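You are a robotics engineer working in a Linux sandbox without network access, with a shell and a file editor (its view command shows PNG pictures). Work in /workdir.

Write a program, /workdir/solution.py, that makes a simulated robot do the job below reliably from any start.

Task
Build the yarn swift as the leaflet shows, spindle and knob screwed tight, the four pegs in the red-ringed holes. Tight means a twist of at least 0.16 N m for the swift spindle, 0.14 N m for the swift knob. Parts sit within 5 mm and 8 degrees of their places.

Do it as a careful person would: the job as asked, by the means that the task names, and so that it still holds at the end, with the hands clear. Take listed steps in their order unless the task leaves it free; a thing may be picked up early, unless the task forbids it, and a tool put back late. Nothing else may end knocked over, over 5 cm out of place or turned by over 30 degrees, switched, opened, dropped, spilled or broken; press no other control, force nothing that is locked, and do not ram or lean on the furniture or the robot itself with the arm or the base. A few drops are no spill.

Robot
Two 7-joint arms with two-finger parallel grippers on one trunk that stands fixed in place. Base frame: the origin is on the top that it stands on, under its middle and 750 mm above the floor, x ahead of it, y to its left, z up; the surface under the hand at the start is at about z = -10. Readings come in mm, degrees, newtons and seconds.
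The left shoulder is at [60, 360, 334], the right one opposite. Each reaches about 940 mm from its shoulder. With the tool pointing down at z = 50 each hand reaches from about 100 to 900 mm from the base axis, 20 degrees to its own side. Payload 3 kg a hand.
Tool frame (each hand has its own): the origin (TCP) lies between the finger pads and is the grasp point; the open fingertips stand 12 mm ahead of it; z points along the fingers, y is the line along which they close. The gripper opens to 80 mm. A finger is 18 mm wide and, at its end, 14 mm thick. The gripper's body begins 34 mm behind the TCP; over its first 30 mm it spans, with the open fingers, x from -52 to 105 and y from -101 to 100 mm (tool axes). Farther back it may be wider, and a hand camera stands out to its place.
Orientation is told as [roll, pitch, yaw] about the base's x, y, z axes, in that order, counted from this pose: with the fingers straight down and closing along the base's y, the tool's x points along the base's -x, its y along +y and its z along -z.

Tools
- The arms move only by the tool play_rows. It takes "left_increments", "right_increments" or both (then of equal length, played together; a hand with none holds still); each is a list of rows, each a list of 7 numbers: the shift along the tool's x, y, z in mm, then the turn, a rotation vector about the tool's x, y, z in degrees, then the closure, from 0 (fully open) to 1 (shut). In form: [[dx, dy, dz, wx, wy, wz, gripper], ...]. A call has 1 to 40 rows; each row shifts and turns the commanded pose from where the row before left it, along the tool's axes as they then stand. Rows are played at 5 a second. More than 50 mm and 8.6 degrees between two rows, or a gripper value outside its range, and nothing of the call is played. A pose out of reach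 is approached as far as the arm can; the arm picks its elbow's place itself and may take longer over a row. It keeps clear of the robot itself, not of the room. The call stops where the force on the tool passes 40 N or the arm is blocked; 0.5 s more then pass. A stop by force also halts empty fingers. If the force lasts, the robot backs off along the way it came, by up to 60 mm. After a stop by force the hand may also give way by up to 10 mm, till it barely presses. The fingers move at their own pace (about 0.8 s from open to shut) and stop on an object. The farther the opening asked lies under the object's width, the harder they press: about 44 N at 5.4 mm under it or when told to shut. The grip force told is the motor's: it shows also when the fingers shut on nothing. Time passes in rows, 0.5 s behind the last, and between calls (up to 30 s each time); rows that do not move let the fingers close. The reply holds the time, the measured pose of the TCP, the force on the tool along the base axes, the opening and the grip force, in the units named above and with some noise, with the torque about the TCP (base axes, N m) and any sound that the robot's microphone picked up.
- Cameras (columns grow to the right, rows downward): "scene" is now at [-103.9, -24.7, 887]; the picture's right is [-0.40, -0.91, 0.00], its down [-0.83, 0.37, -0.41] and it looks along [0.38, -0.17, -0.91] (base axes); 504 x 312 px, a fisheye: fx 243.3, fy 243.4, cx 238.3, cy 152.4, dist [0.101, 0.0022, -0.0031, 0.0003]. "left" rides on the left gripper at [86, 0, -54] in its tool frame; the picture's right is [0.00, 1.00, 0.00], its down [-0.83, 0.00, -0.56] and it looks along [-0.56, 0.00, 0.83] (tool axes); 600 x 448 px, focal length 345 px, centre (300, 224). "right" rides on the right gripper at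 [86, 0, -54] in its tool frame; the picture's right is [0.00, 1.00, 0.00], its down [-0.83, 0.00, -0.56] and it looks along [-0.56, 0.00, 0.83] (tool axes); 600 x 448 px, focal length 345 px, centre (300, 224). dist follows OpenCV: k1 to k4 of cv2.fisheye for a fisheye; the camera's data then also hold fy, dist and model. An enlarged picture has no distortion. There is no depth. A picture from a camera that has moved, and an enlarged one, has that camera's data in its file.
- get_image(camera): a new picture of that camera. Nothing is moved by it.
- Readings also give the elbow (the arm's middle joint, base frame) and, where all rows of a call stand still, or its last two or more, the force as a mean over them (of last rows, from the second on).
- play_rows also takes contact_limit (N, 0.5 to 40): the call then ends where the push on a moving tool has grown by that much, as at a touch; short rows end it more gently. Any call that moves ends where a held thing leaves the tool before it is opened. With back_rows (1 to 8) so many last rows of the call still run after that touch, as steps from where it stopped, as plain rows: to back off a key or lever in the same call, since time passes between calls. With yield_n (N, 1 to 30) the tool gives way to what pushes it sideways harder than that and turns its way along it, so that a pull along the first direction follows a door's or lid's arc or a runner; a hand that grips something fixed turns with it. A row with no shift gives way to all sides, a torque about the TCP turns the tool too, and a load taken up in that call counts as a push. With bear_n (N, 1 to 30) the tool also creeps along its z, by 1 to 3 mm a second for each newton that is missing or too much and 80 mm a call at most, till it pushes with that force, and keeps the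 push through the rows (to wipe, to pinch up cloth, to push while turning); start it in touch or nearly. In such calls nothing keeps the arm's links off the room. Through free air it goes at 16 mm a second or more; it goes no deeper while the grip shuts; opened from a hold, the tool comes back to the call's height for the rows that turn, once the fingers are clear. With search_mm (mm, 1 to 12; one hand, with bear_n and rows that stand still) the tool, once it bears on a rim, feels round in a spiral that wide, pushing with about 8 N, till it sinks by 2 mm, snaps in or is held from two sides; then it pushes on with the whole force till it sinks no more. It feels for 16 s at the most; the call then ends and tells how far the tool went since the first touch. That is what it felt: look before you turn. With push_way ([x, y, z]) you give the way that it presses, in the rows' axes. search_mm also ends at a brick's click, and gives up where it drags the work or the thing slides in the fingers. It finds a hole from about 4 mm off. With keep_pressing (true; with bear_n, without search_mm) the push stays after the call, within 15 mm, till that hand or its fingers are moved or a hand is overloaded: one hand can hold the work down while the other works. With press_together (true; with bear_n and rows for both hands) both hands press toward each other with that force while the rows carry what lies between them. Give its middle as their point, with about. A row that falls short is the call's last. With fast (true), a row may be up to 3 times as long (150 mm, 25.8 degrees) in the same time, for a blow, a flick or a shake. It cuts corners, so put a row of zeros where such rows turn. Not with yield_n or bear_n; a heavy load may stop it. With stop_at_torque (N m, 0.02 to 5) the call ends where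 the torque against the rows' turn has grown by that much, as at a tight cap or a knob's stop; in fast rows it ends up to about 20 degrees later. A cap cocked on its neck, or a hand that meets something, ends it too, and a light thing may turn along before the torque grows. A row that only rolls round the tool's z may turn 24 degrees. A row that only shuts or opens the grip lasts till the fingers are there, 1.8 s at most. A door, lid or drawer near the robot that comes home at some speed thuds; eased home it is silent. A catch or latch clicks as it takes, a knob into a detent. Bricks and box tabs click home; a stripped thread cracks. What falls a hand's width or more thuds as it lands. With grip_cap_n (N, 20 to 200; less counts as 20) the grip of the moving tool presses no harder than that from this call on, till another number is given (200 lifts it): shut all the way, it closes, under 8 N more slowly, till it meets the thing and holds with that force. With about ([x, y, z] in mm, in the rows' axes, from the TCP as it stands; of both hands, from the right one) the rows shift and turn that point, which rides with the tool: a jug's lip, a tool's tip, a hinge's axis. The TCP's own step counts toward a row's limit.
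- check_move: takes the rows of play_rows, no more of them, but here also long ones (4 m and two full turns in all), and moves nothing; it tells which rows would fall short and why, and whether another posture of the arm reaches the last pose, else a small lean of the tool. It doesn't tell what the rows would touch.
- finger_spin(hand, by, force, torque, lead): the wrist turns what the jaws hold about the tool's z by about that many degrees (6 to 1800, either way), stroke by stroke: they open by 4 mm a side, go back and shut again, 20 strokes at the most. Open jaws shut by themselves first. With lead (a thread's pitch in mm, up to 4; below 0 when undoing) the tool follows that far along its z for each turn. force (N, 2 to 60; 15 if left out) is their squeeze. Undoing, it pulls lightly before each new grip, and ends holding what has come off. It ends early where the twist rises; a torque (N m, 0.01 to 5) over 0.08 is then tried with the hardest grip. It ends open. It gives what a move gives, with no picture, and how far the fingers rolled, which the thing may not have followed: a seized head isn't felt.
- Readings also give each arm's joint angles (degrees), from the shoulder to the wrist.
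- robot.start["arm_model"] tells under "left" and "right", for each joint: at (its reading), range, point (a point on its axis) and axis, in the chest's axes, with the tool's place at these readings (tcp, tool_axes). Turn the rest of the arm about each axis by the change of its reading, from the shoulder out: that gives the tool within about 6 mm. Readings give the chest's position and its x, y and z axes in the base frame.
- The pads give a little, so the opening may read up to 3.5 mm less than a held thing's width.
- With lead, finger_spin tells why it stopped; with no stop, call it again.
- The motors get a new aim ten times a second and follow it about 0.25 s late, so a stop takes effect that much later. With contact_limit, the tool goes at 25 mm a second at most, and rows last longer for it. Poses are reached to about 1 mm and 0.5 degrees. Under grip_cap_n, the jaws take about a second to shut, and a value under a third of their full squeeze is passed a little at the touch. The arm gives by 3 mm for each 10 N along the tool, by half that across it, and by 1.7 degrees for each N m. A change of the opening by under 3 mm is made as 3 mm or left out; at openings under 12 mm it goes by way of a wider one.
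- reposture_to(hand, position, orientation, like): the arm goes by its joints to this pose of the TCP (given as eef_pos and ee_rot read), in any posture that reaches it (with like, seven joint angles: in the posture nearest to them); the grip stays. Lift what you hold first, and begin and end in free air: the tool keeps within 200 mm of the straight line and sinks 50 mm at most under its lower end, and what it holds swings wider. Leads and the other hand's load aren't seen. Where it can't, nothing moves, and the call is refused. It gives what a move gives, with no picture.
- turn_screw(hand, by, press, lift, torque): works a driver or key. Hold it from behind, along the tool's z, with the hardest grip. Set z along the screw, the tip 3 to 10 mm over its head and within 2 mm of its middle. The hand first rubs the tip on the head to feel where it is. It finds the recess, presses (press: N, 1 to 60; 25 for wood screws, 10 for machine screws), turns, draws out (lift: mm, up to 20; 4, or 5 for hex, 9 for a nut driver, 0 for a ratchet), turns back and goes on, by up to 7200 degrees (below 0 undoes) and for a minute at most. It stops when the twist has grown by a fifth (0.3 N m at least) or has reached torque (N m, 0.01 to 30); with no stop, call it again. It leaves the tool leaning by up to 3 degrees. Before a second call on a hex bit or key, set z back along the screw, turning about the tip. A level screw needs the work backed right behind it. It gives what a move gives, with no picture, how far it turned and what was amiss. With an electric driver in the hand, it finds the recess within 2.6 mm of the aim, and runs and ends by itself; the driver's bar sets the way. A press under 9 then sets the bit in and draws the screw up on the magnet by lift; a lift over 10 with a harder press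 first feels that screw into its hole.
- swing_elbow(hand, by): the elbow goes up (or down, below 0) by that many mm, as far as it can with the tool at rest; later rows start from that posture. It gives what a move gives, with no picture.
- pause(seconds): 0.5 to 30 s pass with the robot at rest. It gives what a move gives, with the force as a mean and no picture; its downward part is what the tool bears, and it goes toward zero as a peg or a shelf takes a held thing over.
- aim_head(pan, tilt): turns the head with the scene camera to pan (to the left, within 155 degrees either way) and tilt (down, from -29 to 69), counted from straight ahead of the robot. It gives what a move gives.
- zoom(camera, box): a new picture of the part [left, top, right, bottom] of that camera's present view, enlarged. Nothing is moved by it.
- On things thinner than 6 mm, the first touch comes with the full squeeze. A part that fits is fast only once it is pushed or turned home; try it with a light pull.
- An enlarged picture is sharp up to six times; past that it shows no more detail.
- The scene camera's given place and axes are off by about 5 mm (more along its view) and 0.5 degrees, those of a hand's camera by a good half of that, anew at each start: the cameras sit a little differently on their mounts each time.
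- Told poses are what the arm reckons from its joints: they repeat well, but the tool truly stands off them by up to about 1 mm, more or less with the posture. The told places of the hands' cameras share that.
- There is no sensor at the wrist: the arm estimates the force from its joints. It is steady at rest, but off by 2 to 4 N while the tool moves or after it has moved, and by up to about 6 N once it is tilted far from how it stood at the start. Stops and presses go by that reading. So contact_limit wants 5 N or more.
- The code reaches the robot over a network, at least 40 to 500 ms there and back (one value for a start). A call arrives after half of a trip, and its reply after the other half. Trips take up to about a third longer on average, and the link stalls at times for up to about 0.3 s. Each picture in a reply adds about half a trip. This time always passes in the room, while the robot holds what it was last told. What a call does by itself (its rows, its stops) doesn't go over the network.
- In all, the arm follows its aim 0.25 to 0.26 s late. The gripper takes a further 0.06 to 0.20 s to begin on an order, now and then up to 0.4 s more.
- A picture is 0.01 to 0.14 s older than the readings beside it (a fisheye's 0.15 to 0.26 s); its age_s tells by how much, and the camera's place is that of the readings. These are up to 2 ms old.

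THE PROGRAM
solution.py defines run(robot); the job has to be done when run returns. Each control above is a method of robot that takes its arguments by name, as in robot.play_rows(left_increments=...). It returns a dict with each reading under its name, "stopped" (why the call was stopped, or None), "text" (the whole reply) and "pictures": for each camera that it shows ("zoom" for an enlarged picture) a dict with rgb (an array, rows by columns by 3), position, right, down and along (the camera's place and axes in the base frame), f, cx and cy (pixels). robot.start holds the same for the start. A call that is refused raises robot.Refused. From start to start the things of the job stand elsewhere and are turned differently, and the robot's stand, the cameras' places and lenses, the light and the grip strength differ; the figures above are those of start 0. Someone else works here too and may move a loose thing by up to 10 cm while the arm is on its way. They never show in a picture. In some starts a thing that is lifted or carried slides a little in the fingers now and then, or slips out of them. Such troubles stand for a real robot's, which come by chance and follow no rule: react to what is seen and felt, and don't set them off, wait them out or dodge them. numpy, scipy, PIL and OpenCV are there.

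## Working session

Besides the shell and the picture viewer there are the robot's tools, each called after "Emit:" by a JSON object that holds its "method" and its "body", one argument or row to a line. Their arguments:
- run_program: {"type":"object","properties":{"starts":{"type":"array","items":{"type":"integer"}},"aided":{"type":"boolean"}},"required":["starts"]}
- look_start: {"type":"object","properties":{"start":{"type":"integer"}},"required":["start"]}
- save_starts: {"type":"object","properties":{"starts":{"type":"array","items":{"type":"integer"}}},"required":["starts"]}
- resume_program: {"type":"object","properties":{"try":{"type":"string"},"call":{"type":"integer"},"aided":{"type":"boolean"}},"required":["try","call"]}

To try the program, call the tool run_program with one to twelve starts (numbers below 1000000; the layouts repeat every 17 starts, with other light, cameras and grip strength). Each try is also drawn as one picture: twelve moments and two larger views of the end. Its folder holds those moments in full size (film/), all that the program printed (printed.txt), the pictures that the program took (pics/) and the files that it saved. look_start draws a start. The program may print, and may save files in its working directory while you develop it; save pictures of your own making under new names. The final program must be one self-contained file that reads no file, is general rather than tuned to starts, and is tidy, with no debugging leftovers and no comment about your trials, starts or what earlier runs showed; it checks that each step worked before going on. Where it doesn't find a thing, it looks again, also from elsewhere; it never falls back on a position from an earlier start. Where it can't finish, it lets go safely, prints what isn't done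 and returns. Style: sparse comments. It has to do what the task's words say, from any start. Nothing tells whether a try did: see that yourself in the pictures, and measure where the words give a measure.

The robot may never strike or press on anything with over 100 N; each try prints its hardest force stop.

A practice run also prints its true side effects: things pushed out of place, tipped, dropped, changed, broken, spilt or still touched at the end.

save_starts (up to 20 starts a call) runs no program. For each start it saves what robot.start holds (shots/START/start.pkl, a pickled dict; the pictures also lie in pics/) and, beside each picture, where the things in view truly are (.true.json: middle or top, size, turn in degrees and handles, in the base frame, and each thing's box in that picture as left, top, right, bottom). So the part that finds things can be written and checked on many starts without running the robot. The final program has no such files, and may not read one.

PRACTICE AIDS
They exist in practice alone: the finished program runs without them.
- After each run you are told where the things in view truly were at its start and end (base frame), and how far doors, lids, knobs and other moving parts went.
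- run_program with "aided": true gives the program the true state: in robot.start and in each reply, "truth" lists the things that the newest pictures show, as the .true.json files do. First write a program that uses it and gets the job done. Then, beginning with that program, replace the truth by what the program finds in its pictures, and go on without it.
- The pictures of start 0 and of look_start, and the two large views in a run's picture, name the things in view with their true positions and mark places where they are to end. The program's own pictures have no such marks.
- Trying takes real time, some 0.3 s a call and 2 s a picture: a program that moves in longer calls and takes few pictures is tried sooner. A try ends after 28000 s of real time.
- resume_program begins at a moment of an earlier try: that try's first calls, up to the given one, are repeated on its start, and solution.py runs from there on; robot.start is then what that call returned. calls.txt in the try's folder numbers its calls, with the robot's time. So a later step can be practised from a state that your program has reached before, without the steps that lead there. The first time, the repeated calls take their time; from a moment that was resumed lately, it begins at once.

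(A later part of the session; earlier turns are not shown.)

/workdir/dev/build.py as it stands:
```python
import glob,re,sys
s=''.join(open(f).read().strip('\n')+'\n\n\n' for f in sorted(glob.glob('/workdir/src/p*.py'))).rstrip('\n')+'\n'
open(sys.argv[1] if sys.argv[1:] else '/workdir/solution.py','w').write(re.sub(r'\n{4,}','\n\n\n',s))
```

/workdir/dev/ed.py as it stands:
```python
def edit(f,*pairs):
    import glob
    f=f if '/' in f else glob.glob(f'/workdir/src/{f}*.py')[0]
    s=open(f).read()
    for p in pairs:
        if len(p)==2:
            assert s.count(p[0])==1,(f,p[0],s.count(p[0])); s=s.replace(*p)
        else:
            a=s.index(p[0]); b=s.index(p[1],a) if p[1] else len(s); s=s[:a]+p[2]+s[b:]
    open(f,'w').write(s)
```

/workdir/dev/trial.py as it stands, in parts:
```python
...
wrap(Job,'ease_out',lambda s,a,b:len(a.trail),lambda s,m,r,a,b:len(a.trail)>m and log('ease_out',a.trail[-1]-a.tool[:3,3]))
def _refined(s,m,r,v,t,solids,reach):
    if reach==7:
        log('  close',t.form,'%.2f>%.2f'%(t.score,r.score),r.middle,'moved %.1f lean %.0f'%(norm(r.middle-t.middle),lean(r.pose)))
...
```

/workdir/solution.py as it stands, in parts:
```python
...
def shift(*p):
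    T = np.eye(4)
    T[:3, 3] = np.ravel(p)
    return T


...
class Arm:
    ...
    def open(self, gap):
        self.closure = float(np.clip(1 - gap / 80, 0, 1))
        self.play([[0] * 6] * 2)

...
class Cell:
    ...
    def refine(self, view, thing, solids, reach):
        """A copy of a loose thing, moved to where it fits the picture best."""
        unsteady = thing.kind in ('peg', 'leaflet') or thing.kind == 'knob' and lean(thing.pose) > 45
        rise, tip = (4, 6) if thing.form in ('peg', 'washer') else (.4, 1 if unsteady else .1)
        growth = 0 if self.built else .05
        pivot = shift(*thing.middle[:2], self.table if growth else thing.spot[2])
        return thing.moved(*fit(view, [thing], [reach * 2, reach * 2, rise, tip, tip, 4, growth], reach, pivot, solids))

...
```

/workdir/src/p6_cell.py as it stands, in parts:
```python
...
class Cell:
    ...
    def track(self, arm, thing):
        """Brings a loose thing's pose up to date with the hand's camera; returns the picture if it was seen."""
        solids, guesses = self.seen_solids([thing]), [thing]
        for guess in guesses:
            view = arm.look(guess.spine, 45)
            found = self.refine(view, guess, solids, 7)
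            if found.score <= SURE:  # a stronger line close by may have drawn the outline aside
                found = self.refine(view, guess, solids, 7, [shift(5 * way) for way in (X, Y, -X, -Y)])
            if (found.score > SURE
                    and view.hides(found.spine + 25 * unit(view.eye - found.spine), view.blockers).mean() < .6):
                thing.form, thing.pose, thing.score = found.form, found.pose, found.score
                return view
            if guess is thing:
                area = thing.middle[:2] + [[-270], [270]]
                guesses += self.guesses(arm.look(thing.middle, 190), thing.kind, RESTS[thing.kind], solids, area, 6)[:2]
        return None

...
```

```bash
cd /workdir; cat src/p7*; cat src/p2*
```

```text
# ---------------------------------------------------------------- taking and carrying

# Where the jaws may take a part: offset along x, height, width between the pads, the hand's roll round x, its tilts.
GRIPS = {
    'spindle': [(0, 101, 12, 0, (0,)), (0, 42, 36, 0, (-90, -75, -105, -120)), (0, 30, 36, 0, (105, 120)),
                (0, 52, 36, 0, (-90, -75, -60, 90, 75, 60))],
    'washer': [(0, 9, 56, 0, (0, 12, -12))],
    'knob': [(0, 26, 32, 0, (0, 15, -15, 30)), (0, 23, 32, 0, (-47, -60, -90, 90, 120, 135, 165, -135)),
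             (0, 18, 36, 90, (0,)), (0, 18, 36, -90, (0,)),
             *((0, 16, 40, roll, (-90, -60, -45)) for roll in (45, -45, 135, -135))],
    'peg': [(0, 89, 13, 0, (0, 15, -15, 30, -30, 45, -45)),
            *((0, height, 13, 0, (-90, 90, 120, 135, -60)) for height in (48, 38, 65, 88))],
}
GRIPS['dark arm'] = GRIPS['pale arm'] = [
    (36, 15, 30, 0, (0,)), (46, 15, 30, 0, (0, 15, -15, 30)), (-60, 11, 22, 90, (0, -15)),
    (-60, 11, 22, -90, (0, -15)), (46, 7, 30, 180, (0, 15)), (-60, 15, 30, 0, (0,))]
# How far over its seat a held part leaves that seat in the camera's sight.
SIGHT = {'spindle': 55, 'washer': 80, 'dark arm': 60, 'pale arm': 60, 'knob': 32, 'peg': 42}
SCREWED = ('spindle', 'knob')
DETOUR, GRIP_CAP = 120., 38.
Option = namedtuple('Option', 'cost arm grip pose path aside posture', defaults=[np.inf] + [None] * 6)


class Grip(namedtuple('Grip', 'pose width opening cost skew')):
    def on(self, pose):
        """The tool's pose for taking a part that lies in the given one."""
        tool = pose @ self.pose
        return nudge(shift(tool[:3, 3]), [0, 0, 0, 0, 0, self.skew]) @ tool if self.skew else tool


def grips(thing, skew=0):
    """The grips on a part. With a skew, the closing jaws have to swing it into line."""
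    s = thing.scale
    return [Grip(shift(x * s, 0, height * s) @ spin(X, roll) @ DOWN @ spin(Y, tilt), width * s,
                 min(width * s + (12 if thing.kind == 'peg' and rank else 22) + skew ** 2 / 80, 80),
                 4 * rank + .5 * abs((tilt + 45) % 90 - 45) + abs(skew), skew)
            for rank, (x, height, width, roll, tilts) in enumerate(GRIPS[thing.kind]) for tilt in tilts]


def alike(thing, pose):
    """The poses in which a part looks as it does in this one."""
    return [pose @ spin(Z, angle) for angle in range(0, 360, 180 if thing.is_bar else 30)]


def receiving(thing):
    """The grip with which a hand takes a part over from the other one."""
    return grips(thing)[-1 if thing.is_bar else 0]


def leaves_room(thing, grip):
    """Whether a part can be taken over from this grip."""
    giver, taker = (place_balls(g.pose, np.vstack([HAND_BALLS, finger_balls(g.opening)]))
                    for g in (grip, receiving(thing)))
    room = ball_distance(place_balls(np.array(alike(thing, np.eye(4))), taker), giver) - taker[:, 3]
    return room.min(1).max() > 12


def facing(thing, pose, model):
    """The turn about its own z that leaves a part's pose as good as it is and makes it face as the model does."""
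    angle = heading((inv(pose) @ model)[:3, 0])
    return spin(Z, 180 * round(angle / 180) if thing.is_bar else angle)


def paths(point, low, high):
    """Ways down to a point, as offsets from it, with their costs: straight, slanting in under a shoulder, or short."""
    out = outward(point)
    return [([high * Z, low * Z], 0), ([.6 * high * out + .75 * high * Z, low * Z], 8),
            ([.8 * high * out + (low + 15) * Z, low * Z], 16), ([(low + 25) * Z, low * Z], 24)]


class Handling(Cell):
    def approach(self, arm, grip, thing, poses, ways, solids, sidesteps=(0 * Z,)):
        """The best way for an arm to come down on a part in one of the poses, at first off by a sidestep."""
        best, room = Option(), np.minimum(thing.balls()[:, 3], solid_distance(thing.spine, solids))
        for (path, extra), pose, aside in itertools.product(ways, poses, sidesteps):
            tool, extra, aside = grip.on(pose), extra + grip.cost, pose[:3, :3] @ aside
            if extra >= best.cost or abs(tool[2, 1]) > .15 or lean(tool @ DOWN) > 54:
                continue
            balls, stops = place_balls(pose, thing.balls()), [path[0] + aside, path[1] + aside, path[1]]
            swept = balls[:, :3] + np.linspace(stops[:2], stops[1:], 6).reshape(-1, 1, 3)
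            if (solid_distance(swept, solids) > room).all():
                cost, q = arm.reach([shift(stop) @ tool for stop in stops] + [tool],
                                    grip.opening, solids, best.cost - extra)
                best = cheapest([best, Option(cost + extra, arm, grip, pose, path, aside, q)])
        return best

    def delivery(self, arm, grip, thing, seat):
        """The best way for an arm that has this grip on a part to bring it to its seat."""
        solids, extra = self.solids([thing] + self.every('spindle')), 0
        if thing.is_bar and grip.pose[0, 3] < 0:  # its middle hole is out of the camera's sight
            return Option()
        if thing.kind in SCREWED:
            axial = grips(thing)[0]
            extra = min(arm.reach([pose @ axial.pose], axial.opening, solids, rolling=True)[0]
                        for pose in alike(thing, seat)[::4])
            if extra == np.inf:
                return Option()
        ways = paths(seat[:3, 3], SIGHT[thing.kind], 100)
        sidesteps = [75 * Y, -75 * Y] if thing.is_bar else [grip.pose[:3, 2] * [-60, -60, 0]]
        option = self.approach(arm, grip, thing, alike(thing, seat), ways, solids, sidesteps)
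        return option._replace(cost=option.cost + 2 * extra)

    def pickup(self, thing, seat):
        """The best way to take a part, if possible such that the same hand can fit it."""
        best, top = Option(), thing.heights.max()
        relayed = {arm: min(self.delivery(arm.other, grips(thing)[0], thing, seat).cost, DETOUR) for arm in self.arms}
        skews = (0, 30, -30, 55, -55) if thing.form == 'peg' else (0,)
        for grip, arm in itertools.product([grip for skew in skews for grip in grips(thing, skew)], self.arms):
            if 2 * grip.cost < best.cost and not (grip.skew and best.cost < 2 * DETOUR):
                ways = paths(thing.spot, max(top - (thing.pose @ grip.pose)[2, 3], 6) + 21, 170)
                option = self.approach(arm, grip, thing, alike(thing, thing.pose), ways, self.solids([thing]))
                if option.cost < best.cost:
                    onward = self.delivery(arm, grip, thing, seat).cost
                    if onward > DETOUR:
                        onward = DETOUR + relayed[arm] + 40 * (not leaves_room(thing, grip))
                    best = cheapest([best, option._replace(cost=option.cost + onward)])
        return best

    def close_on(self, arm, thing, grip):
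        arm.shut(GRIP_CAP)
        if not -4 < arm.gap - grip.width < 2.5:
            arm.open(grip.opening)
            raise Setback(f'the jaws missed the {thing.kind}')
        arm.load, arm.hold, arm.grip = thing, inv(grip.pose), grip._replace(skew=0)

    def release(self, arm):
        arm.load = None
        arm.open(arm.grip.opening)

    def take(self, thing, option):
        _, arm, grip, thing.pose, path, _, posture = option

        def grasp():
            tool = grip.on(thing.pose)
            return shift(0, 0, max(self.table + .7 + abs(tool[2, :3]) @ [9, 0, 12] - tool[2, 3], 0)) @ tool

        arm.open(grip.opening)
        arm.visit(posture)
        for offset in path:
            arm.go(shift(offset) @ grasp())
            if arm.faces(thing.middle) and not self.track(arm, thing):
                arm.barred.append(arm.tool)
                self.forget(thing)
                raise Setback(f'the {thing.kind} is not seen where it was')
            if not near(thing.pose, option.pose, 10, 8):
                raise Setback(f'the {thing.kind} has moved')
            arm.trail.append(grasp()[:3, 3] + offset)
        arm.go(shift(path[-1]) @ grasp(), exact=True)
        arm.go(grasp(), 8, exact=True)
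        self.close_on(arm, thing, grip)
        arm.hold = inv(grasp()) @ grip.on(thing.pose) @ arm.hold
        thing.socket = thing.pose if thing.form == 'peg in block' else None
        self.leave_stand(thing)
        if thing.is_bar:
            self.ease_out(arm, thing)
        arm.retreat()

    def ease_out(self, arm, bar):
        """Has a bar drawn away from the robot's base before it is lifted, since its end can catch there."""
        room = solid_distance(bar.spine, arm.keep_out)
        away = max(25 - room.min(), 0) * outward(bar.spine[room.argmin()])
        if away.any() and solid_distance(bar.spine + away, self.solids()).min() > 22:
            arm.trail = [point + away for point in arm.trail + [arm.tool[:3, 3] + 3 * Z]]

    def inspect(self, arm, viewer=None):
        """Sees how the part now sits between an arm's fingers; tells whether that is about as expected."""
        thing, tool, expected = arm.load, arm.tool, arm.hold
        if not arm.gripping:
            raise Setback(f'the {thing.kind} slipped out')
        thing.pose = tool @ expected
        spread = [2, 2, 2, 1, 2, 1] if viewer else [2, .3, 2, .5, 2, .5]

        def refit(guess, margin, starts=lambda view: [np.eye(4)]):
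            view = (viewer or arm).look(guess.spine[:3 if thing.kind == 'peg' and not viewer else None], margin)
            return guess.moved(*fit(view, [guess], spread, 3, tool, starts=starts(view)))

        def slides(view):
            spots, centred = carry(tool, np.mgrid[-15:16:1.5, :1, -15:19:1.5].reshape(3, -1).T), shift(-tool[:3, 3])
            moves = [move @ centred for turns in np.arange(-62, 63, 2).reshape(7, -1)
                     for move in search(view, thing.moved(centred), turns, spots, 1.2, 2, tool[:3, 1])]
            return [np.eye(4)] + [move for move in moves if clears_hand(thing.moved(move))]

        def clears_hand(guess):
            return solid_distance(carry(tool, [arm.mount[:3, 3], (0, 0, -55), (-34, 0, -66)]),
                                  guess.solids()).min() > 14

        found = refit(thing, 28)
        if found.score < .65:
            slid = refit(thing, 70, slides)
            if not near(slid.pose, found.pose, 1.5, 1.5):
                slid = refit(slid, 28)
                found = slid if slid.score > found.score + .06 and clears_hand(slid) else found
        if found.score < .3:
            raise Setback(f'the {thing.kind} is not seen in the hand')
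        thing.pose, thing.score, arm.hold = found.pose, found.score, inv(tool) @ found.pose
        return near(inv(arm.hold), inv(expected), 8, 6)

    def hand_over(self, giver):
        """Passes a part to the other hand, which takes it by its top; tells whether there was room for that."""
        thing, taker, grip = giver.load, giver.other, receiving(giver.load)
        solids, back, best = self.solids(), shift(0, 0, -80), (np.inf, None, None)
        spots = [(380, 0, 330), (330, 0, 420), (420, 80, 420)]
        for tilt, spot, turn in itertools.product((45, 20, 85), spots, range(0, 360, 90)):
            tool = shift(spot) @ spin(X, -tilt * giver.side) @ spin(Z, turn) @ DOWN
            _, toward, up = (tool @ giver.hold)[:3, 2]
            if up < -.2 or toward * taker.side < .2 or best[0] < 15:
                continue
            cost, q = giver.reach([tool @ back, tool], giver.grip.opening, solids)
            if cost < best[0]:
                q = giver.linkage.follow(q[None], tool)[0][0]
                body = giver.body(q)[:-len(thing.balls())]
                for pose in alike(thing, tool @ giver.hold):
                    more, posture = taker.reach([pose @ grip.pose @ back, pose @ grip.pose],
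                                                grip.opening, solids, other=body)
                    best = cheapest([best, (cost + more, q, posture)])
        if best[0] == np.inf:
            return False
        giver.visit(best[1])
        taker.open(grip.opening)
        taker.travel(best[2])
        for distance in (45, 0):
            if not self.inspect(giver, taker):
                raise Setback(f'the {thing.kind} slid in the fingers')
            taker.trail.append(taker.tool[:3, 3])
            thing.pose = thing.pose @ facing(thing, thing.pose, taker.tool @ inv(grip.pose))
            taker.go(thing.pose @ grip.pose @ shift(0, 0, -distance), 12, exact=True)
        self.close_on(taker, thing, grip)
        self.release(giver)
        giver.move(giver.tool @ back)
        taker.trail = []
        giver.park()
        return True

    def resting_places(self, thing, solids):
        """The forms and poses in which a part can be left: in its block, or on the table where there is most room."""
        if thing.socket is not None:
            yield 'peg in block', thing.socket
        rests = [Thing(form, form, spin(rotvec(T)), self.scale) for form, T, _, _ in RESTS[thing.kind]
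                 if form == thing.kind]
        rests = [shift(0, 0, -rest.heights.min()) @ spin(Z, turn) @ rest.pose for rest in rests
                 for turn in range(0, 360, 45 if thing.is_bar or lean(rest.pose) > 45 else 360)]
        spots = np.mgrid[160:561:40, -480:481:40, :1].reshape(3, -1).T + self.table * Z
        spots = spots[self.on_table(spots, 230 if thing.is_bar else 130)]
        away = norm(spots - self.built[0].spot, axis=1)
        room = np.minimum(solid_distance(spots + 20 * Z, solids), away - 190)
        for spot, rest in itertools.product(spots[np.argsort(.1 * away - np.minimum(room, 100))], rests):
            if solid_distance(carry(shift(spot) @ rest, thing.balls()[:, :3]), solids).min() > 45:
                yield thing.kind, shift(spot) @ rest

    def set_down(self, arm, seat):
        """Puts the held part where it can be taken anew with a grip that suits its seat."""
        thing, grip, solids, options = arm.load, arm.grip._replace(pose=inv(arm.hold)), self.solids(), []
        for form, pose in self.resting_places(thing, solids):
            ways = paths(pose[:3, 3], 40, 170)[:None if form in STANDS else 1]
            option = self.approach(arm, grip, thing, alike(thing, pose), ways, solids)
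            if option.arm:
                thing.pose = option.pose
                onward = min(self.pickup(thing, seat).cost, 500)
                options.append((option.cost + onward + 100 * (form not in STANDS), option, form))
            if len(options) == 14:
                break
        _, option, form = cheapest(options)
        if not option:
            raise Setback(f'no room to set the {thing.kind} down')
        thing.socket = None
        arm.visit(option.posture)
        for offset in option.path:
            arm.go(shift(offset) @ option.pose @ grip.pose, exact=True)
            arm.trail.append(arm.tool[:3, 3])
        if arm.lower(shift(0, 0, -.5) @ option.pose @ grip.pose, 6) > 8 and form in STANDS:
            raise Setback('the peg did not go back into its block')
        self.release(arm)
        thing.form, thing.pose = form, option.pose
        arm.retreat()

# ---------------------------------------------------------------- shapes, at the kit's nominal size

def circle(radius, height, step, x=0.):
    a = np.linspace(0, 2 * np.pi, max(12, int(2 * np.pi * radius / step)), endpoint=False)
    cos, sin = np.cos(a), np.sin(a)
    return np.stack([x + radius * cos, radius * sin, height + 0 * a, -sin, cos, 0 * a], 1)


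def stroke(a, b, step):
    a, way = np.array(a, float), np.subtract(b, a)
    count = max(1, int(round(norm(way) / step)))
    t = (np.arange(count)[:, None] + .5) / count
    return np.hstack([a + t * way, np.tile(unit(way), (count, 1))])


class Shape:
    """Gives its edges as rows of a point and a direction."""

    def edges(self, eye, step):
        edges = np.vstack(self.outline(eye, step))
        rays = edges[:, None, :3] + unit(eye - edges[:, None, :3]) * np.geomspace(.6, 130, 30)[:, None]
        return edges[~self.holds(*np.moveaxis(rays, -1, 0)).any(1)]


class Turned(Shape):
    """A turned part. Its profile lists radius, height and whether a line shows there."""

    def __init__(self, profile, solids, rings=()):
        self.r, self.h, self.line = np.array([(0, profile[0][1], 0), *profile, (0, profile[-1][1], 0)]).T
        self.solids, self.rings = solids, rings

    def holds(self, x, y, z):
        return np.hypot(x, y) < np.interp(z, self.h + 1e-4 * np.arange(len(self.h)), self.r) - .25

    def outline(self, eye, step):
        r, h, dr, dh = self.r, self.h, np.diff(self.r), np.diff(self.h)
        parts = [circle(*ring, step) for ring in self.rings]
        for i in range(1, len(r) - 1):
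            ring = circle(r[i], h[i], step)
            reach = ring[:, :2] @ eye[:2] / r[i] - r[i]
            below, above = (dh[k] * reach > dr[k] * (eye[2] - h[i]) for k in (i - 1, i))
            parts.append(ring[(below != above) | (below & (self.line[i] > 0))])
            if dh[i] > 0:
                cos = (r[i] + dr[i] / dh[i] * (eye[2] - h[i])) / max(norm(eye[:2]), 1e-6)
                for a in np.arctan2(eye[1], eye[0]) + np.arccos(cos) * np.array([-1, 1]) if abs(cos) < 1 else ():
                    parts.append(stroke(*[(r[k] * np.cos(a), r[k] * np.sin(a), h[k]) for k in (i, i + 1)], step))
        return parts


class Bar(Shape):
    """An arm of the swift, along x, with its notch up or down."""
    HOLES, RINGED, THICK = (110, 140, 170), 140, 22.
    solids = [brick((-190, -15, 0), (190, 15, 22))]

    def __init__(self, notch_up):
        self.notch_up = notch_up

    def holds(self, x, y, z):
        notch = (abs(x) < 16) & ((z > 10.7) if self.notch_up else (z < 11.3))
        return (abs(x) < 189.7) & (abs(y) < 14.7) & (z > .3) & (z < 21.7) & ~notch

    def outline(self, eye, step):
        back, face = (0, 22) if self.notch_up else (22, 0)
        parts = [circle(6.5, z, step / 2) for z in (11, back)]
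        for s in (-1, 1):
            parts += [circle(5.5, z, step / 2, s * x) for x in self.HOLES for z in (0, 22)]
            parts += [circle(10.5, 22, step / 2, s * self.RINGED),
                      stroke((-190, s * 15, back), (190, s * 15, back), step * 3),
                      stroke((-15, s * 15, 11), (15, s * 15, 11), step),
                      stroke((s * 17, -15, face), (s * 17, 15, face), step)]
            parts += [stroke((s * 190, -15, z), (s * 190, 15, z), step) for z in (0, 22)]
            for y in (-15, 15):
                parts += [stroke((s * 17, y, face), (s * 190, y, face), step * 3),
                          stroke((s * 15.2, y, 11), (s * 16, y, face), step),
                          stroke((s * 190, y, 0), (s * 190, y, 22), step)]
        return parts


class Tent(Shape):
    """The leaflet: its front edge lies along x and it leans back toward y."""
    solids = [(shift(0, 79, 131) @ spin(X, 60), np.array([218, 160, 12]), 0.), brick((-218, 142, 0), (218, 200, 262))]

    def holds(self, x, y, z):
        return z < -1

    def outline(self, eye, step):
        corners = [(-213, 0, 2), (213, 0, 2), (213, 151, 268), (-213, 151, 268)]
        facing = dot(unit(eye), [0, -.87, .49]) > .55
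        return [stroke(corners[i - 1], corners[i], step) for i in range(4)] if facing else [np.zeros((0, 6))]


TOP = np.array([465., 745., 0.])
PEG_TOP = [(9, 16, 1), (9, 21, 0), (6.5, 29, 0), (6.5, 99.8, 0), (9.3, 108.1, 0), (6, 116, 1)]
PEG_SOLIDS = [drum(9, 16, 24), drum(6.5, 0, 116), drum(9.3, 104, 114)]
STANDS = {'washer on block': [drum(32, -24, -16), drum(14, -24, 0), drum(6, 0, 8)], 'peg in block': [drum(34, -5, 16)]}
SHAPES = {
    'foot': Turned([(83, 0, 0), (84.9, 1.7, 0), (84.8, 31, 0), (81.8, 36, 0), (60.6, 49.7, 0), (21.8, 52.3, 1),
                    (21.8, 55.7, 1), (4.9, 56, 0), (4.9, 67, 0), (4.2, 67.7, 0), (3.9, 69.8, 1)],
                   [drum(85, 0, 38), drum(70, 0, 48), drum(22, 0, 55), drum(5, 0, 70)]),
    'spindle': Turned([(16, 0, 1), (16, 16, 1), (18, 24.8, 0), (18, 60, 0), (13.1, 68.2, 0), (18, 78, 0),
                       (18, 85.2, 1), (5.9, 85.3, 0), (5.9, 113.2, 1), (4, 113.4, 0), (4, 123.5, 0), (3.3, 125, 1)],
                      [drum(18, 0, 85), drum(6, 0, 125)]),
    'washer': Turned([(28, 0, 1), (28, 4, 1)], [drum(28, 0, 4)], rings=[(6.5, 4)]),
    'washer on block': Turned([(31.3, -24, 0), (32, -23.2, 0), (32, -16.6, 0), (31, -16, 0), (14, -16, 0), (14, 0, 0),
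                               (28, 0, 1), (28, 4, 1)], [drum(28, 0, 4)] + STANDS['washer on block'], rings=[(6.5, 4)]),
    'knob': Turned([(11, 0, 1), (11, 13, 0), (15.9, 17.1, 0), (15.9, 28.7, 0), (14.3, 31.7, 0), (6, 36, 0)],
                   [drum(11, 0, 36), drum(16, 15, 33)], rings=[(4.3, 0)]),
    'peg': Turned([(3.5, 0, 0), (5, 2.5, 0), (5, 16, 0)] + PEG_TOP, PEG_SOLIDS),
    'peg in block': Turned(PEG_TOP, PEG_SOLIDS + STANDS['peg in block']),
    'ring': Turned([(10.5, 21.9, 0), (10.5, 22, 1)], [], rings=[(5.6, 22)]),
    'dark arm': Bar(notch_up=True),
    'pale arm': Bar(notch_up=False),
    'leaflet': Tent(),
}


def lying(height, middle, tilt=90):
    return shift(0, 0, height) @ spin(Y, tilt) @ shift(0, 0, -middle)


# The ways in which a thing can rest on the table, the usual one first:
# its shape, its pose, the step of the turns to try, and the slack of the search.
RESTS = {
    'foot': [('foot', np.eye(4), 360, 5.)],
    'washer': [('washer on block', shift(0, 0, 24), 360, 2.), ('washer', np.eye(4), 360, 2.),
               ('washer', lying(7, 2, 10), 60, 2.), ('washer', lying(19, 2, 40), 20, 2.)],
    'knob': [('knob', np.eye(4), 360, 2.), ('knob', lying(16, 20, 94), 20, 2.), ('knob', lying(19, 18, 152), 30, 2.),
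             ('knob', lying(19, 18, 118), 20, 2.), ('knob', lying(18, 18, 180), 360, 2.)],
    'spindle': [('spindle', lying(18, 55), 7.5, 3.), ('spindle', np.eye(4), 360, 2.)],
    'peg': [('peg in block', shift(0, 0, 5), 360, 1.6), ('peg', lying(9.2, 58), 6, 2.5),
            ('peg', lying(21, 58, 104), 6, 2.5), ('peg', shift(0, 0, 21), 360, 1.6)],
    'leaflet': [('leaflet', np.eye(4), 5, 12.)],
}
for _kind in ('dark arm', 'pale arm'):
    RESTS[_kind] = [(_kind, shift(-Bar.RINGED, 0, 0), 2, 3.), (_kind, shift(0, 11, 15) @ spin(X, 90), 180, 2.5),
                    (_kind, shift(0, 0, 22) @ spin(X, 180), 360, 2.5)]


def scaled(T, scale):
    return shift(T[:3, 3] * (scale - 1)) @ T


def place_solids(T, solids, scale=1.):
    return [(T @ scaled(P, scale), half * scale, r * scale) for P, half, r in solids]


class Thing:
    def __init__(self, kind, form, pose, scale, score=0.):
        self.kind, self.form, self.pose, self.scale, self.score = kind, form, pose, scale, score
        self.paleness, self.misses, self.socket = 0., 0, None

    def moved(self, move, score=0.):
        growth = norm(move[:3, 0])
        return Thing(self.kind, self.form, move @ self.pose / [growth, growth, growth, 1], self.scale * growth, score)

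    @property
    def shape(self):
        return SHAPES[self.form]

    @property
    def is_bar(self):
        return isinstance(self.shape, Bar)

    @property
    def spot(self):
        return self.pose[:3, 3]

    @property
    def spine(self):
        return carry(self.pose, self.balls()[:, :3])

    @property
    def middle(self):
        return self.spine.mean(0)

    @property
    def heights(self):
        return np.vstack([self.edges(self.spot + 1e3 * side, 4) for side in (X, Y, Z)])[:, 2]

    def at(self, *point):
        return carry(self.pose, np.multiply(point, self.scale))

    def solids(self):
        return place_solids(self.pose, self.shape.solids, self.scale)

    def edges(self, eye, step, move=np.eye(4)):
        T = move @ self.pose * [self.scale, self.scale, self.scale, 1]
        return carry_edges(T, self.shape.edges(carry(inv(T), eye), step))

    def balls(self):
        """Balls that cover it, in its own frame."""
        if isinstance(self.shape, Turned):
            radius, low, high = self.shape.r.max(), self.shape.h[0], self.shape.h[-1]
            end = min(radius, high - low) / 2
            balls = [(0, 0, z, radius) for z in np.linspace(low + end, high - end, 6)]
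        else:
            balls = [(x, 0, 11, 19) for x in np.linspace(-178, 178, 15)]
        return np.column_stack([np.multiply(balls, self.scale), np.full(len(balls), 25)])
```

```bash
cd /workdir; python - <<'E'
exec(open('/workdir/dev/ed.py').read())
edit('p6',("""                found = self.refine(view, guess, solids, 7, [shift(5 * way) for way in (X, Y, -X, -Y)])
""","""                found = self.refine(view, guess, solids, 7, [shift(5 * way) for way in (X, Y, -X, -Y)])
                found.score -= .1
"""))
edit('/workdir/dev/trial.py',("def _refined(s,m,r,v,t,solids,reach):","def _refined(s,m,r,v,t,solids,reach,*st):"))
E
python dev/build.py; awk 'length>120' solution.py; python -m pyflakes solution.py 2>&1 | head; diff solution.py dev/solution_077.py; cp solution.py dev/solution_081.py; cat src/p5*; cat dev/judge.py
```

```text
python3.13: No module named pyflakes
1122c1122
<     def refine(self, view, thing, solids, reach, starts=(np.eye(4),)):
---
>     def refine(self, view, thing, solids, reach):
1128,1129c1128
<         spread = [reach * 2, reach * 2, rise, tip, tip, 4, growth]
<         return thing.moved(*fit(view, [thing], spread, reach, pivot, solids, starts))
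---
>         return thing.moved(*fit(view, [thing], [reach * 2, reach * 2, rise, tip, tip, 4, growth], reach, pivot, solids))
1175,1177d1173
<             if found.score <= SURE:  # a stronger line close by may have drawn the outline aside
<                 found = self.refine(view, guess, solids, 7, [shift(5 * way) for way in (X, Y, -X, -Y)])
<                 found.score -= .1

# ---------------------------------------------------------------- one arm

def shortest_way(postures, passable):
    """Indices that lead from the first posture to the second, or None; legs are only checked when needed."""
    length, checked = norm((postures[:, None] - postures) * [1, 1, 1, 1, .6, .6, .3], axis=-1) + 15, set()
    while True:
        before = dijkstra(length, indices=0, return_predecessors=True)[1]
        if before[1] < 0:
            return None
        way = [1]
        while way[0]:
            way.insert(0, before[way[0]])
        legs = set(zip(way, way[1:])) - checked
        if not legs:
            return way
        checked |= legs
        for i, j in legs:
            if not passable(postures[i], postures[j]):
                length[i, j] = length[j, i] = np.inf


class Arm:
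    def __init__(self, cell, name):
        self.cell, self.name, self.side = cell, name, SIDES[name]
        self.linkage = Linkage(self.side)
        self.closure = float(np.clip(1 - self.gap / 80, 0, 1))
        self.load, self.hold, self.grip = None, None, None
        self.trail, self.barred, self.last_route = [], [], []
        picture = cell.robot.start['pictures'][name]
        self.lens = {key: picture[key] for key in ('f', 'cx', 'cy')}
        self.size = np.array(picture['rgb'].shape[1::-1])
        self.mount = inv(self.tool) @ frame(picture['position'], picture['along'], np.array(picture['right']))
        self.mount_error = np.eye(4)

    def reading(self, key):
        return np.array(self.cell.readings[f'{self.name}_{key}'], float)

    @property
    def other(self):
        return next(arm for arm in self.cell.arms if arm is not self)

    @property
    def joints(self):
        return self.reading('joint angles')

    @property
    def gap(self):
        return float(self.reading('finger_gap'))

    @property
    def tool(self):
        turn = Rotation.from_euler('xyz', self.reading('ee_rot'), degrees=True)
        return shift(self.reading('eef_pos')) @ spin(turn.as_rotvec(degrees=True)) @ DOWN

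    @property
    def gripping(self):
        return self.closure == 1 and self.gap > 4

    @property
    def keep_out(self):
        return [(pose, half, radius - min(3 * self.cell.setbacks, 15)) for pose, half, radius in KEEP_OUT[self.side]]

    def tool_balls(self):
        load = [place_balls(self.hold, self.load.balls())] if self.load else []
        return np.vstack([HAND_BALLS, finger_balls(self.gap), *load])

    def body(self, q=None):
        links, tool = self.linkage.balls(self.joints if q is None else q)
        return np.vstack([links[0], place_balls(tool[0], self.tool_balls())])

    # planning

    def crowding(self, q, carried, solids, other):
        """For each posture and ball: 0 with all the room it wants, 1 at a touch."""
        links, tool = self.linkage.balls(q)
        balls = np.hstack([links[:, 2:], place_balls(tool, carried)])
        room = np.minimum(solid_distance(balls[..., :3], solids), ball_distance(balls, other) - 10)
        first, last = links.shape[1] - 2, links.shape[1] - 2 + len(HAND_BALLS)
        room[:, first:] = np.minimum(room[:, first:], ball_distance(balls[:, first:], links[:, :3]) - 15)
        room[:, :last] = np.minimum(room[:, :last], balls[:, :last, 2] - self.cell.table)
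        return np.maximum(1 - (room - balls[..., 3]) / balls[..., 4], 0)

    def reach(self, path, gap, solids, limit=np.inf, other=None, rolling=False):
        """The cost of running the tool through the poses of `path`, and the posture to begin in."""
        carried, solids = np.vstack([HAND_BALLS, finger_balls(gap)] + [ROLLING_BALLS] * rolling), solids + self.keep_out
        poses = [path[-1]] + [T for a, b in zip(path[::-1], path[-2::-1]) for T in between(a, b, 40, 20)[1:]]
        balls = place_balls(np.array(poses), carried)
        if (solid_distance(balls[..., :3], solids) - balls[..., 3] < .1 * balls[..., 4]).any():
            return np.inf, None
        q = self.linkage.postures(path[-1])
        q = q[np.argsort(strain(q))]
        q = q[np.unique(np.round(q[:, [0, 2]] / 25), axis=0, return_index=True)[1]] if len(q) else q
        q = q[np.argsort(strain(q))][:8]
        q = q[strain(q) < limit]
        if not len(q):
            return np.inf, None
        track, cost = [q], strain(q)
        for T in poses[1:]:
            q, miss = self.linkage.follow(q, T)
            swing = abs(q - track[-1]).max(1)
            cost = np.maximum(cost, strain(q) + np.where((miss < .5) & (swing < 30), 0, np.inf))
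            track.append(q)
        other = self.other.body(REST) if other is None else other
        crowding = self.crowding(np.vstack(track), carried, solids, other).reshape(len(track), len(q), -1).max(0)
        cost = cost + 10 * (crowding ** 2).sum(1) + np.where(crowding.max(1) < .9, 0, np.inf)
        return cost.min() + 40 * sum(near(T, old, 60, 20) for T in path for old in self.barred), q[cost.argmin()]

    def route(self, goal, floor, avoid):
        """Postures that lead to `goal` through free air."""
        carried, solids, other = self.tool_balls(), self.cell.solids() + self.keep_out, self.other.body()
        nodes = [self.joints, goal]
        for q, slant in itertools.product(nodes[:2], (0, 1)):
            T = self.linkage.chain(q)[2][0]
            for distance in (40, 80, 120, 160, 200, 240):
                q = self.linkage.follow(np.atleast_2d(q),
                                        shift(distance * unit(Z + slant * outward(T[:3, 3]))) @ T)[0][0]
                nodes.append(q)
        for q1, (q2, q4), share in itertools.product(
                range(-30, 91, 30), ((-35, 138), (-10, 118), (-25, 110)), (0, .5, 1)):
            nodes.append([q1, q2, 0, q4, 0, 180 - q2 - q4, goal[6] + share * (self.joints[6] - goal[6])])

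        def tightness(track):
            balls = place_balls(self.linkage.chain(track)[2], carried)
            depth = floor - (balls[..., 2] - balls[..., 3]).min(1)
            return np.column_stack([self.crowding(track, carried, solids, other), depth / 60])

        def passable(a, b):
            track = np.linspace(a, b, 2 + int(abs(a - b).max() / 3))
            return all(abs(track - q).max(1).min() > 4 for q in avoid) and (tightness(track) <= allowed).all()

        nodes, dice = np.array([*nodes, *self.last_route]), np.random.default_rng(0)
        allowed = np.maximum(tightness(nodes[:2]).max(0) + .05, .3)
        for scatter in (12, 25, 50, 0):
            usable = np.isfinite(strain(nodes)) & (tightness(nodes) <= allowed).all(1)
            nodes = nodes[usable | (np.arange(len(nodes)) < 2)]
            way = shortest_way(nodes, passable)
            if way:
                return nodes[way]
            nodes = np.vstack([nodes, *(nodes[:2, None] + dice.normal(0, scatter, (2, 60, 7)))])
        raise Setback(f'no free way for the {self.name} arm')

    # moving

    def travel(self, goal):
        """Goes to a posture, above all that stands on the table."""
        self.retreat()
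        self.barred.append(self.linkage.chain(goal)[2][0])
        avoid, start = [], self.joints
        for _ in range(3):
            way = self.route(goal, self.cell.floor, avoid)
            steps = [q for a, b in zip(way, way[1:]) for q in np.linspace(a, b, 2 + int(abs(a - b)[:6].max() / 45))[1:]]
            for q in steps:
                if not self.reposture(q):
                    avoid.append((self.joints + q) / 2)
                    break
            else:
                self.barred.pop()
                self.last_route = way
                self.play([[0] * 6])
                return
        if abs(self.joints - start).max() < 1:
            self.creep(self.route(REST, self.cell.floor, [])[1])
        raise Setback(f'the {self.name} arm found no way')

    def creep(self, q):
        """Goes by rows some way toward a posture, out of a spot where joint moves are refused."""
        way = q - self.joints
        track = np.linspace(self.joints, self.joints + way * 30 / max(abs(way).max(), 30), 31)
        self.trace(self.linkage.chain(track)[2], contact_limit=12)

    def reposture(self, q):
        T = self.linkage.chain(q)[2][0]
        angles = Rotation.from_matrix((T @ DOWN)[:3, :3]).as_euler('xyz', degrees=True)
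        try:
            reply = self.cell.call('reposture_to', hand=self.name, position=T[:3, 3].tolist(),
                                   orientation=angles.tolist(), like=q.tolist())
        except self.cell.robot.Refused:
            return False
        if reply['stopped']:
            raise Setback(f'the {self.name} arm was stopped on its way')
        return abs(self.joints - q).max() < 25

    @property
    def parked(self):
        return abs(self.joints - REST).max() < 6

    def park(self):
        if not self.parked:
            self.travel(REST)

    def visit(self, goal):
        self.other.park()
        self.travel(goal)

    def play(self, rows, **options):
        """Plays rows of shift and turn at the present closure; tells why they stopped, if they did."""
        rows = [[*map(float, row), self.closure] for row in rows]
        for first in range(0, len(rows), 40):
            reply = self.cell.call('play_rows', **{f'{self.name}_increments': rows[first:first + 40]}, **options)
            if reply['stopped']:
                return reply['stopped']
        return None

    def move(self, goal, step=30., **options):
        """Moves the tool in a straight line."""
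        return self.trace(between(self.tool, goal, step, 7), **options)

    def trace(self, poses, **options):
        steps = [inv(a) @ b for a, b in zip(poses, poses[1:])]
        return self.play([[*T[:3, 3], *rotvec(T)] for T in steps] + [[0] * 6], **options)

    def go(self, goal, touch=10., exact=False):
        """Moves through air that should be free, and makes sure of arriving."""
        for _ in range(3):
            if near(self.tool, goal, *((.2, .15) if exact else (1.5, 1))):
                return
            start = self.tool
            if self.move(goal, contact_limit=touch):
                back = start[:3, 3] - self.tool[:3, 3]
                self.move(shift(unit(back) * min(norm(back), 10)) @ self.tool)
                break
        if not near(self.tool, goal, 2, 1.5):
            self.barred.append(goal)
            raise Setback(f'the {self.name} hand did not get through')

    def lower(self, goal, force):
        """Moves slowly down to a pose, or till something keeps on bearing the tool; tells how far short it stays."""
        short = np.inf
        while True:
            stopped = self.move(goal, 1.5, contact_limit=force)
            before, short = short, self.tool[2, 3] - goal[2, 3]
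            if not stopped or short < 1.5 or short > before - .7:
                return min(short, before)

    def rise(self, height):
        self.move(shift(0, 0, height) @ self.tool)

    def retreat(self):
        """Goes back through the points that were marked on the way in."""
        while self.trail:
            self.move(shift(self.trail.pop() - self.tool[:3, 3]) @ self.tool, 15)

    def roll(self, angle, sink=0., **options):
        """Turns the tool clockwise about its own axis."""
        count = 1 + int(abs(angle) / 22)
        return self.play([[0, 0, sink / count, 0, 0, angle / count]] * count, **options)

    def wind(self, reading):
        self.roll(self.side * (self.joints[6] - reading))

    @property
    def roll_left(self):
        return self.side * (self.joints[6] - STROKE[self.side][1])

    def turn_about(self, point, angle, sink=0.):
        """Turns the tool clockwise about the upright line through a point."""
        self.trace([shift(point - t * sink * Z) @ spin(Z, -t * angle) @ shift(-point) @ self.tool
                    for t in np.linspace(0, 1, 2 + int(abs(angle) / 8))])

    def open(self, gap):
        self.closure = float(np.clip(1 - gap / 80, 0, 1))
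        self.play([[0] * 6] * 2)

    def shut(self, cap=200.):
        self.closure = 1.
        self.play([[0] * 6] * 3, grip_cap_n=cap)

    # looking

    def faces(self, point):
        p = carry(inv(self.tool @ self.mount), point)
        return (abs(p[:2]) < .9 * p[2] * self.size / 2 / self.lens['f']).all()

    def look(self, points=None, margin=15.):
        """A picture from the hand's camera, enlarged on the given points."""
        tool = self.tool
        box = np.array([[0, 0], self.size])
        if points is not None:
            p = carry(inv(tool @ self.mount), np.atleast_2d(points))
            depth = np.maximum(p[:, 2:], 30)
            uv = ([self.lens['cx'], self.lens['cy']]
                  + self.lens['f'] * (p[:, :2] + margin * np.array([[[-1]], [[1]]])) / depth)
            low, high = np.clip(uv.min((0, 1)), 0, self.size), np.clip(uv.max((0, 1)), 0, self.size)
            half = self.size / 2 * max(((high - low) / self.size).max(), .22)
            middle = np.clip((low + high) / 2, half, self.size - half)
            box = np.array([middle - half, middle + half])
        picture = self.cell.zoom(self.name, box)
        links = np.vstack([self.body()[:5], self.other.body()[:LINK_BALLS + len(HAND_BALLS)]])
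        fingers = [solid for arm in self.cell.arms for solid in place_solids(arm.tool, finger_solids(arm.gap))]
        return View(picture, tool @ self.mount_error @ inv(tool), FIXTURES + fingers + ball_solids(links))


def adjust_mount(foot, sights, lens, gap):
    """Fits the foot and the error of a hand camera's mount to pictures of the foot and, last, of the finger pads.

    The unknowns: the foot's move (7), the mount's error (6) and the arm's drift at the far height (2).
    """
    def observe(x, start, chosen):
        for tool, view, far in chosen:
            def move(y):
                y = y + start
                subject = tool if far is None else shift(*(far * y[13:]), 0) @ nudge(foot.pose, y[:7])
                return inv(nudge(tool @ shift(lens), y[7:13])) @ subject
            edges = carry_edges(move(x), pad_edges(gap)) if far is None else view.expected_edges(foot, [], move(x))
            yield view, edges, lambda y: view.pixels(carry(move(y) @ inv(move(x)), edges[:, :3]))

    def improve(start, chosen, spread, reach):
        x, score = solve(lambda x: observe(x, start, chosen), spread, reach)
        return start + x, score

    x, spread = np.zeros(15), [15, 15, 8, 0, 0, 0, .03, 3, 3, 3, .25, .25, .25, .5, .5]
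    for reach in (20, 8, 4):
        x, _ = improve(x, sights[:-1], spread, reach)
    both = np.concatenate([sights[0][0][:3, 2], np.eye(15)[9, 3:]])
    x, _ = max((improve(x + depth * both, sights[-1:], [0] * 7 + [1] * 3 + [0] * 5, 2) for depth in range(-12, 13, 2)),
               key=lambda option: option[1])
    for reach in (3, 1.5):
        x, score = improve(x, sights, spread, reach)
    return foot.moved(nudge(foot.pose, x[:7]), score), nudge(shift(lens), x[7:13])
"""stdin lines: start  bar_z_at_start  foot(x y z)  dark(x y z turn)  pale(x y z turn)  4 x peg(x y z)  spindle(x y z)  knob(x y z)"""
import sys,numpy as np
for l in sys.stdin:
    v=np.array(l.split(),float)
    if not len(v): continue
    st,b0,foot,dark,pale,pegs,sp,kn=v[0],v[1],v[2:5],v[5:9],v[9:13],v[13:25].reshape(4,3),v[25:28],v[28:31]
    s=np.linalg.norm(pegs[:,:2]-pegs[:,:2].mean(0),axis=1).mean()/140; z0=np.mean([b0-11*s,foot[2]-35*s])
    at=lambda h,r=0,a=0: np.array([foot[0]+r*s*np.cos(np.radians(a)),foot[1]+r*s*np.sin(np.radians(a)),z0+h*s])
    e=dict(spindle=sp-at(118.5),dark=dark[:3]-at(156.3),pale=pale[:3]-at(156.3),knob=kn-at(187.3))
    for k in range(4): e[f'peg{k}']=min((p-at(209.3,140,dark[3]+90*k) for p in pegs),key=np.linalg.norm)
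    print(int(st),f's={s:.3f} cross {abs((dark[3]-pale[3])%180-90):.0f} deg off;',' '.join(f'{k} {np.linalg.norm(d):.1f}' for k,d in e.items()))
```

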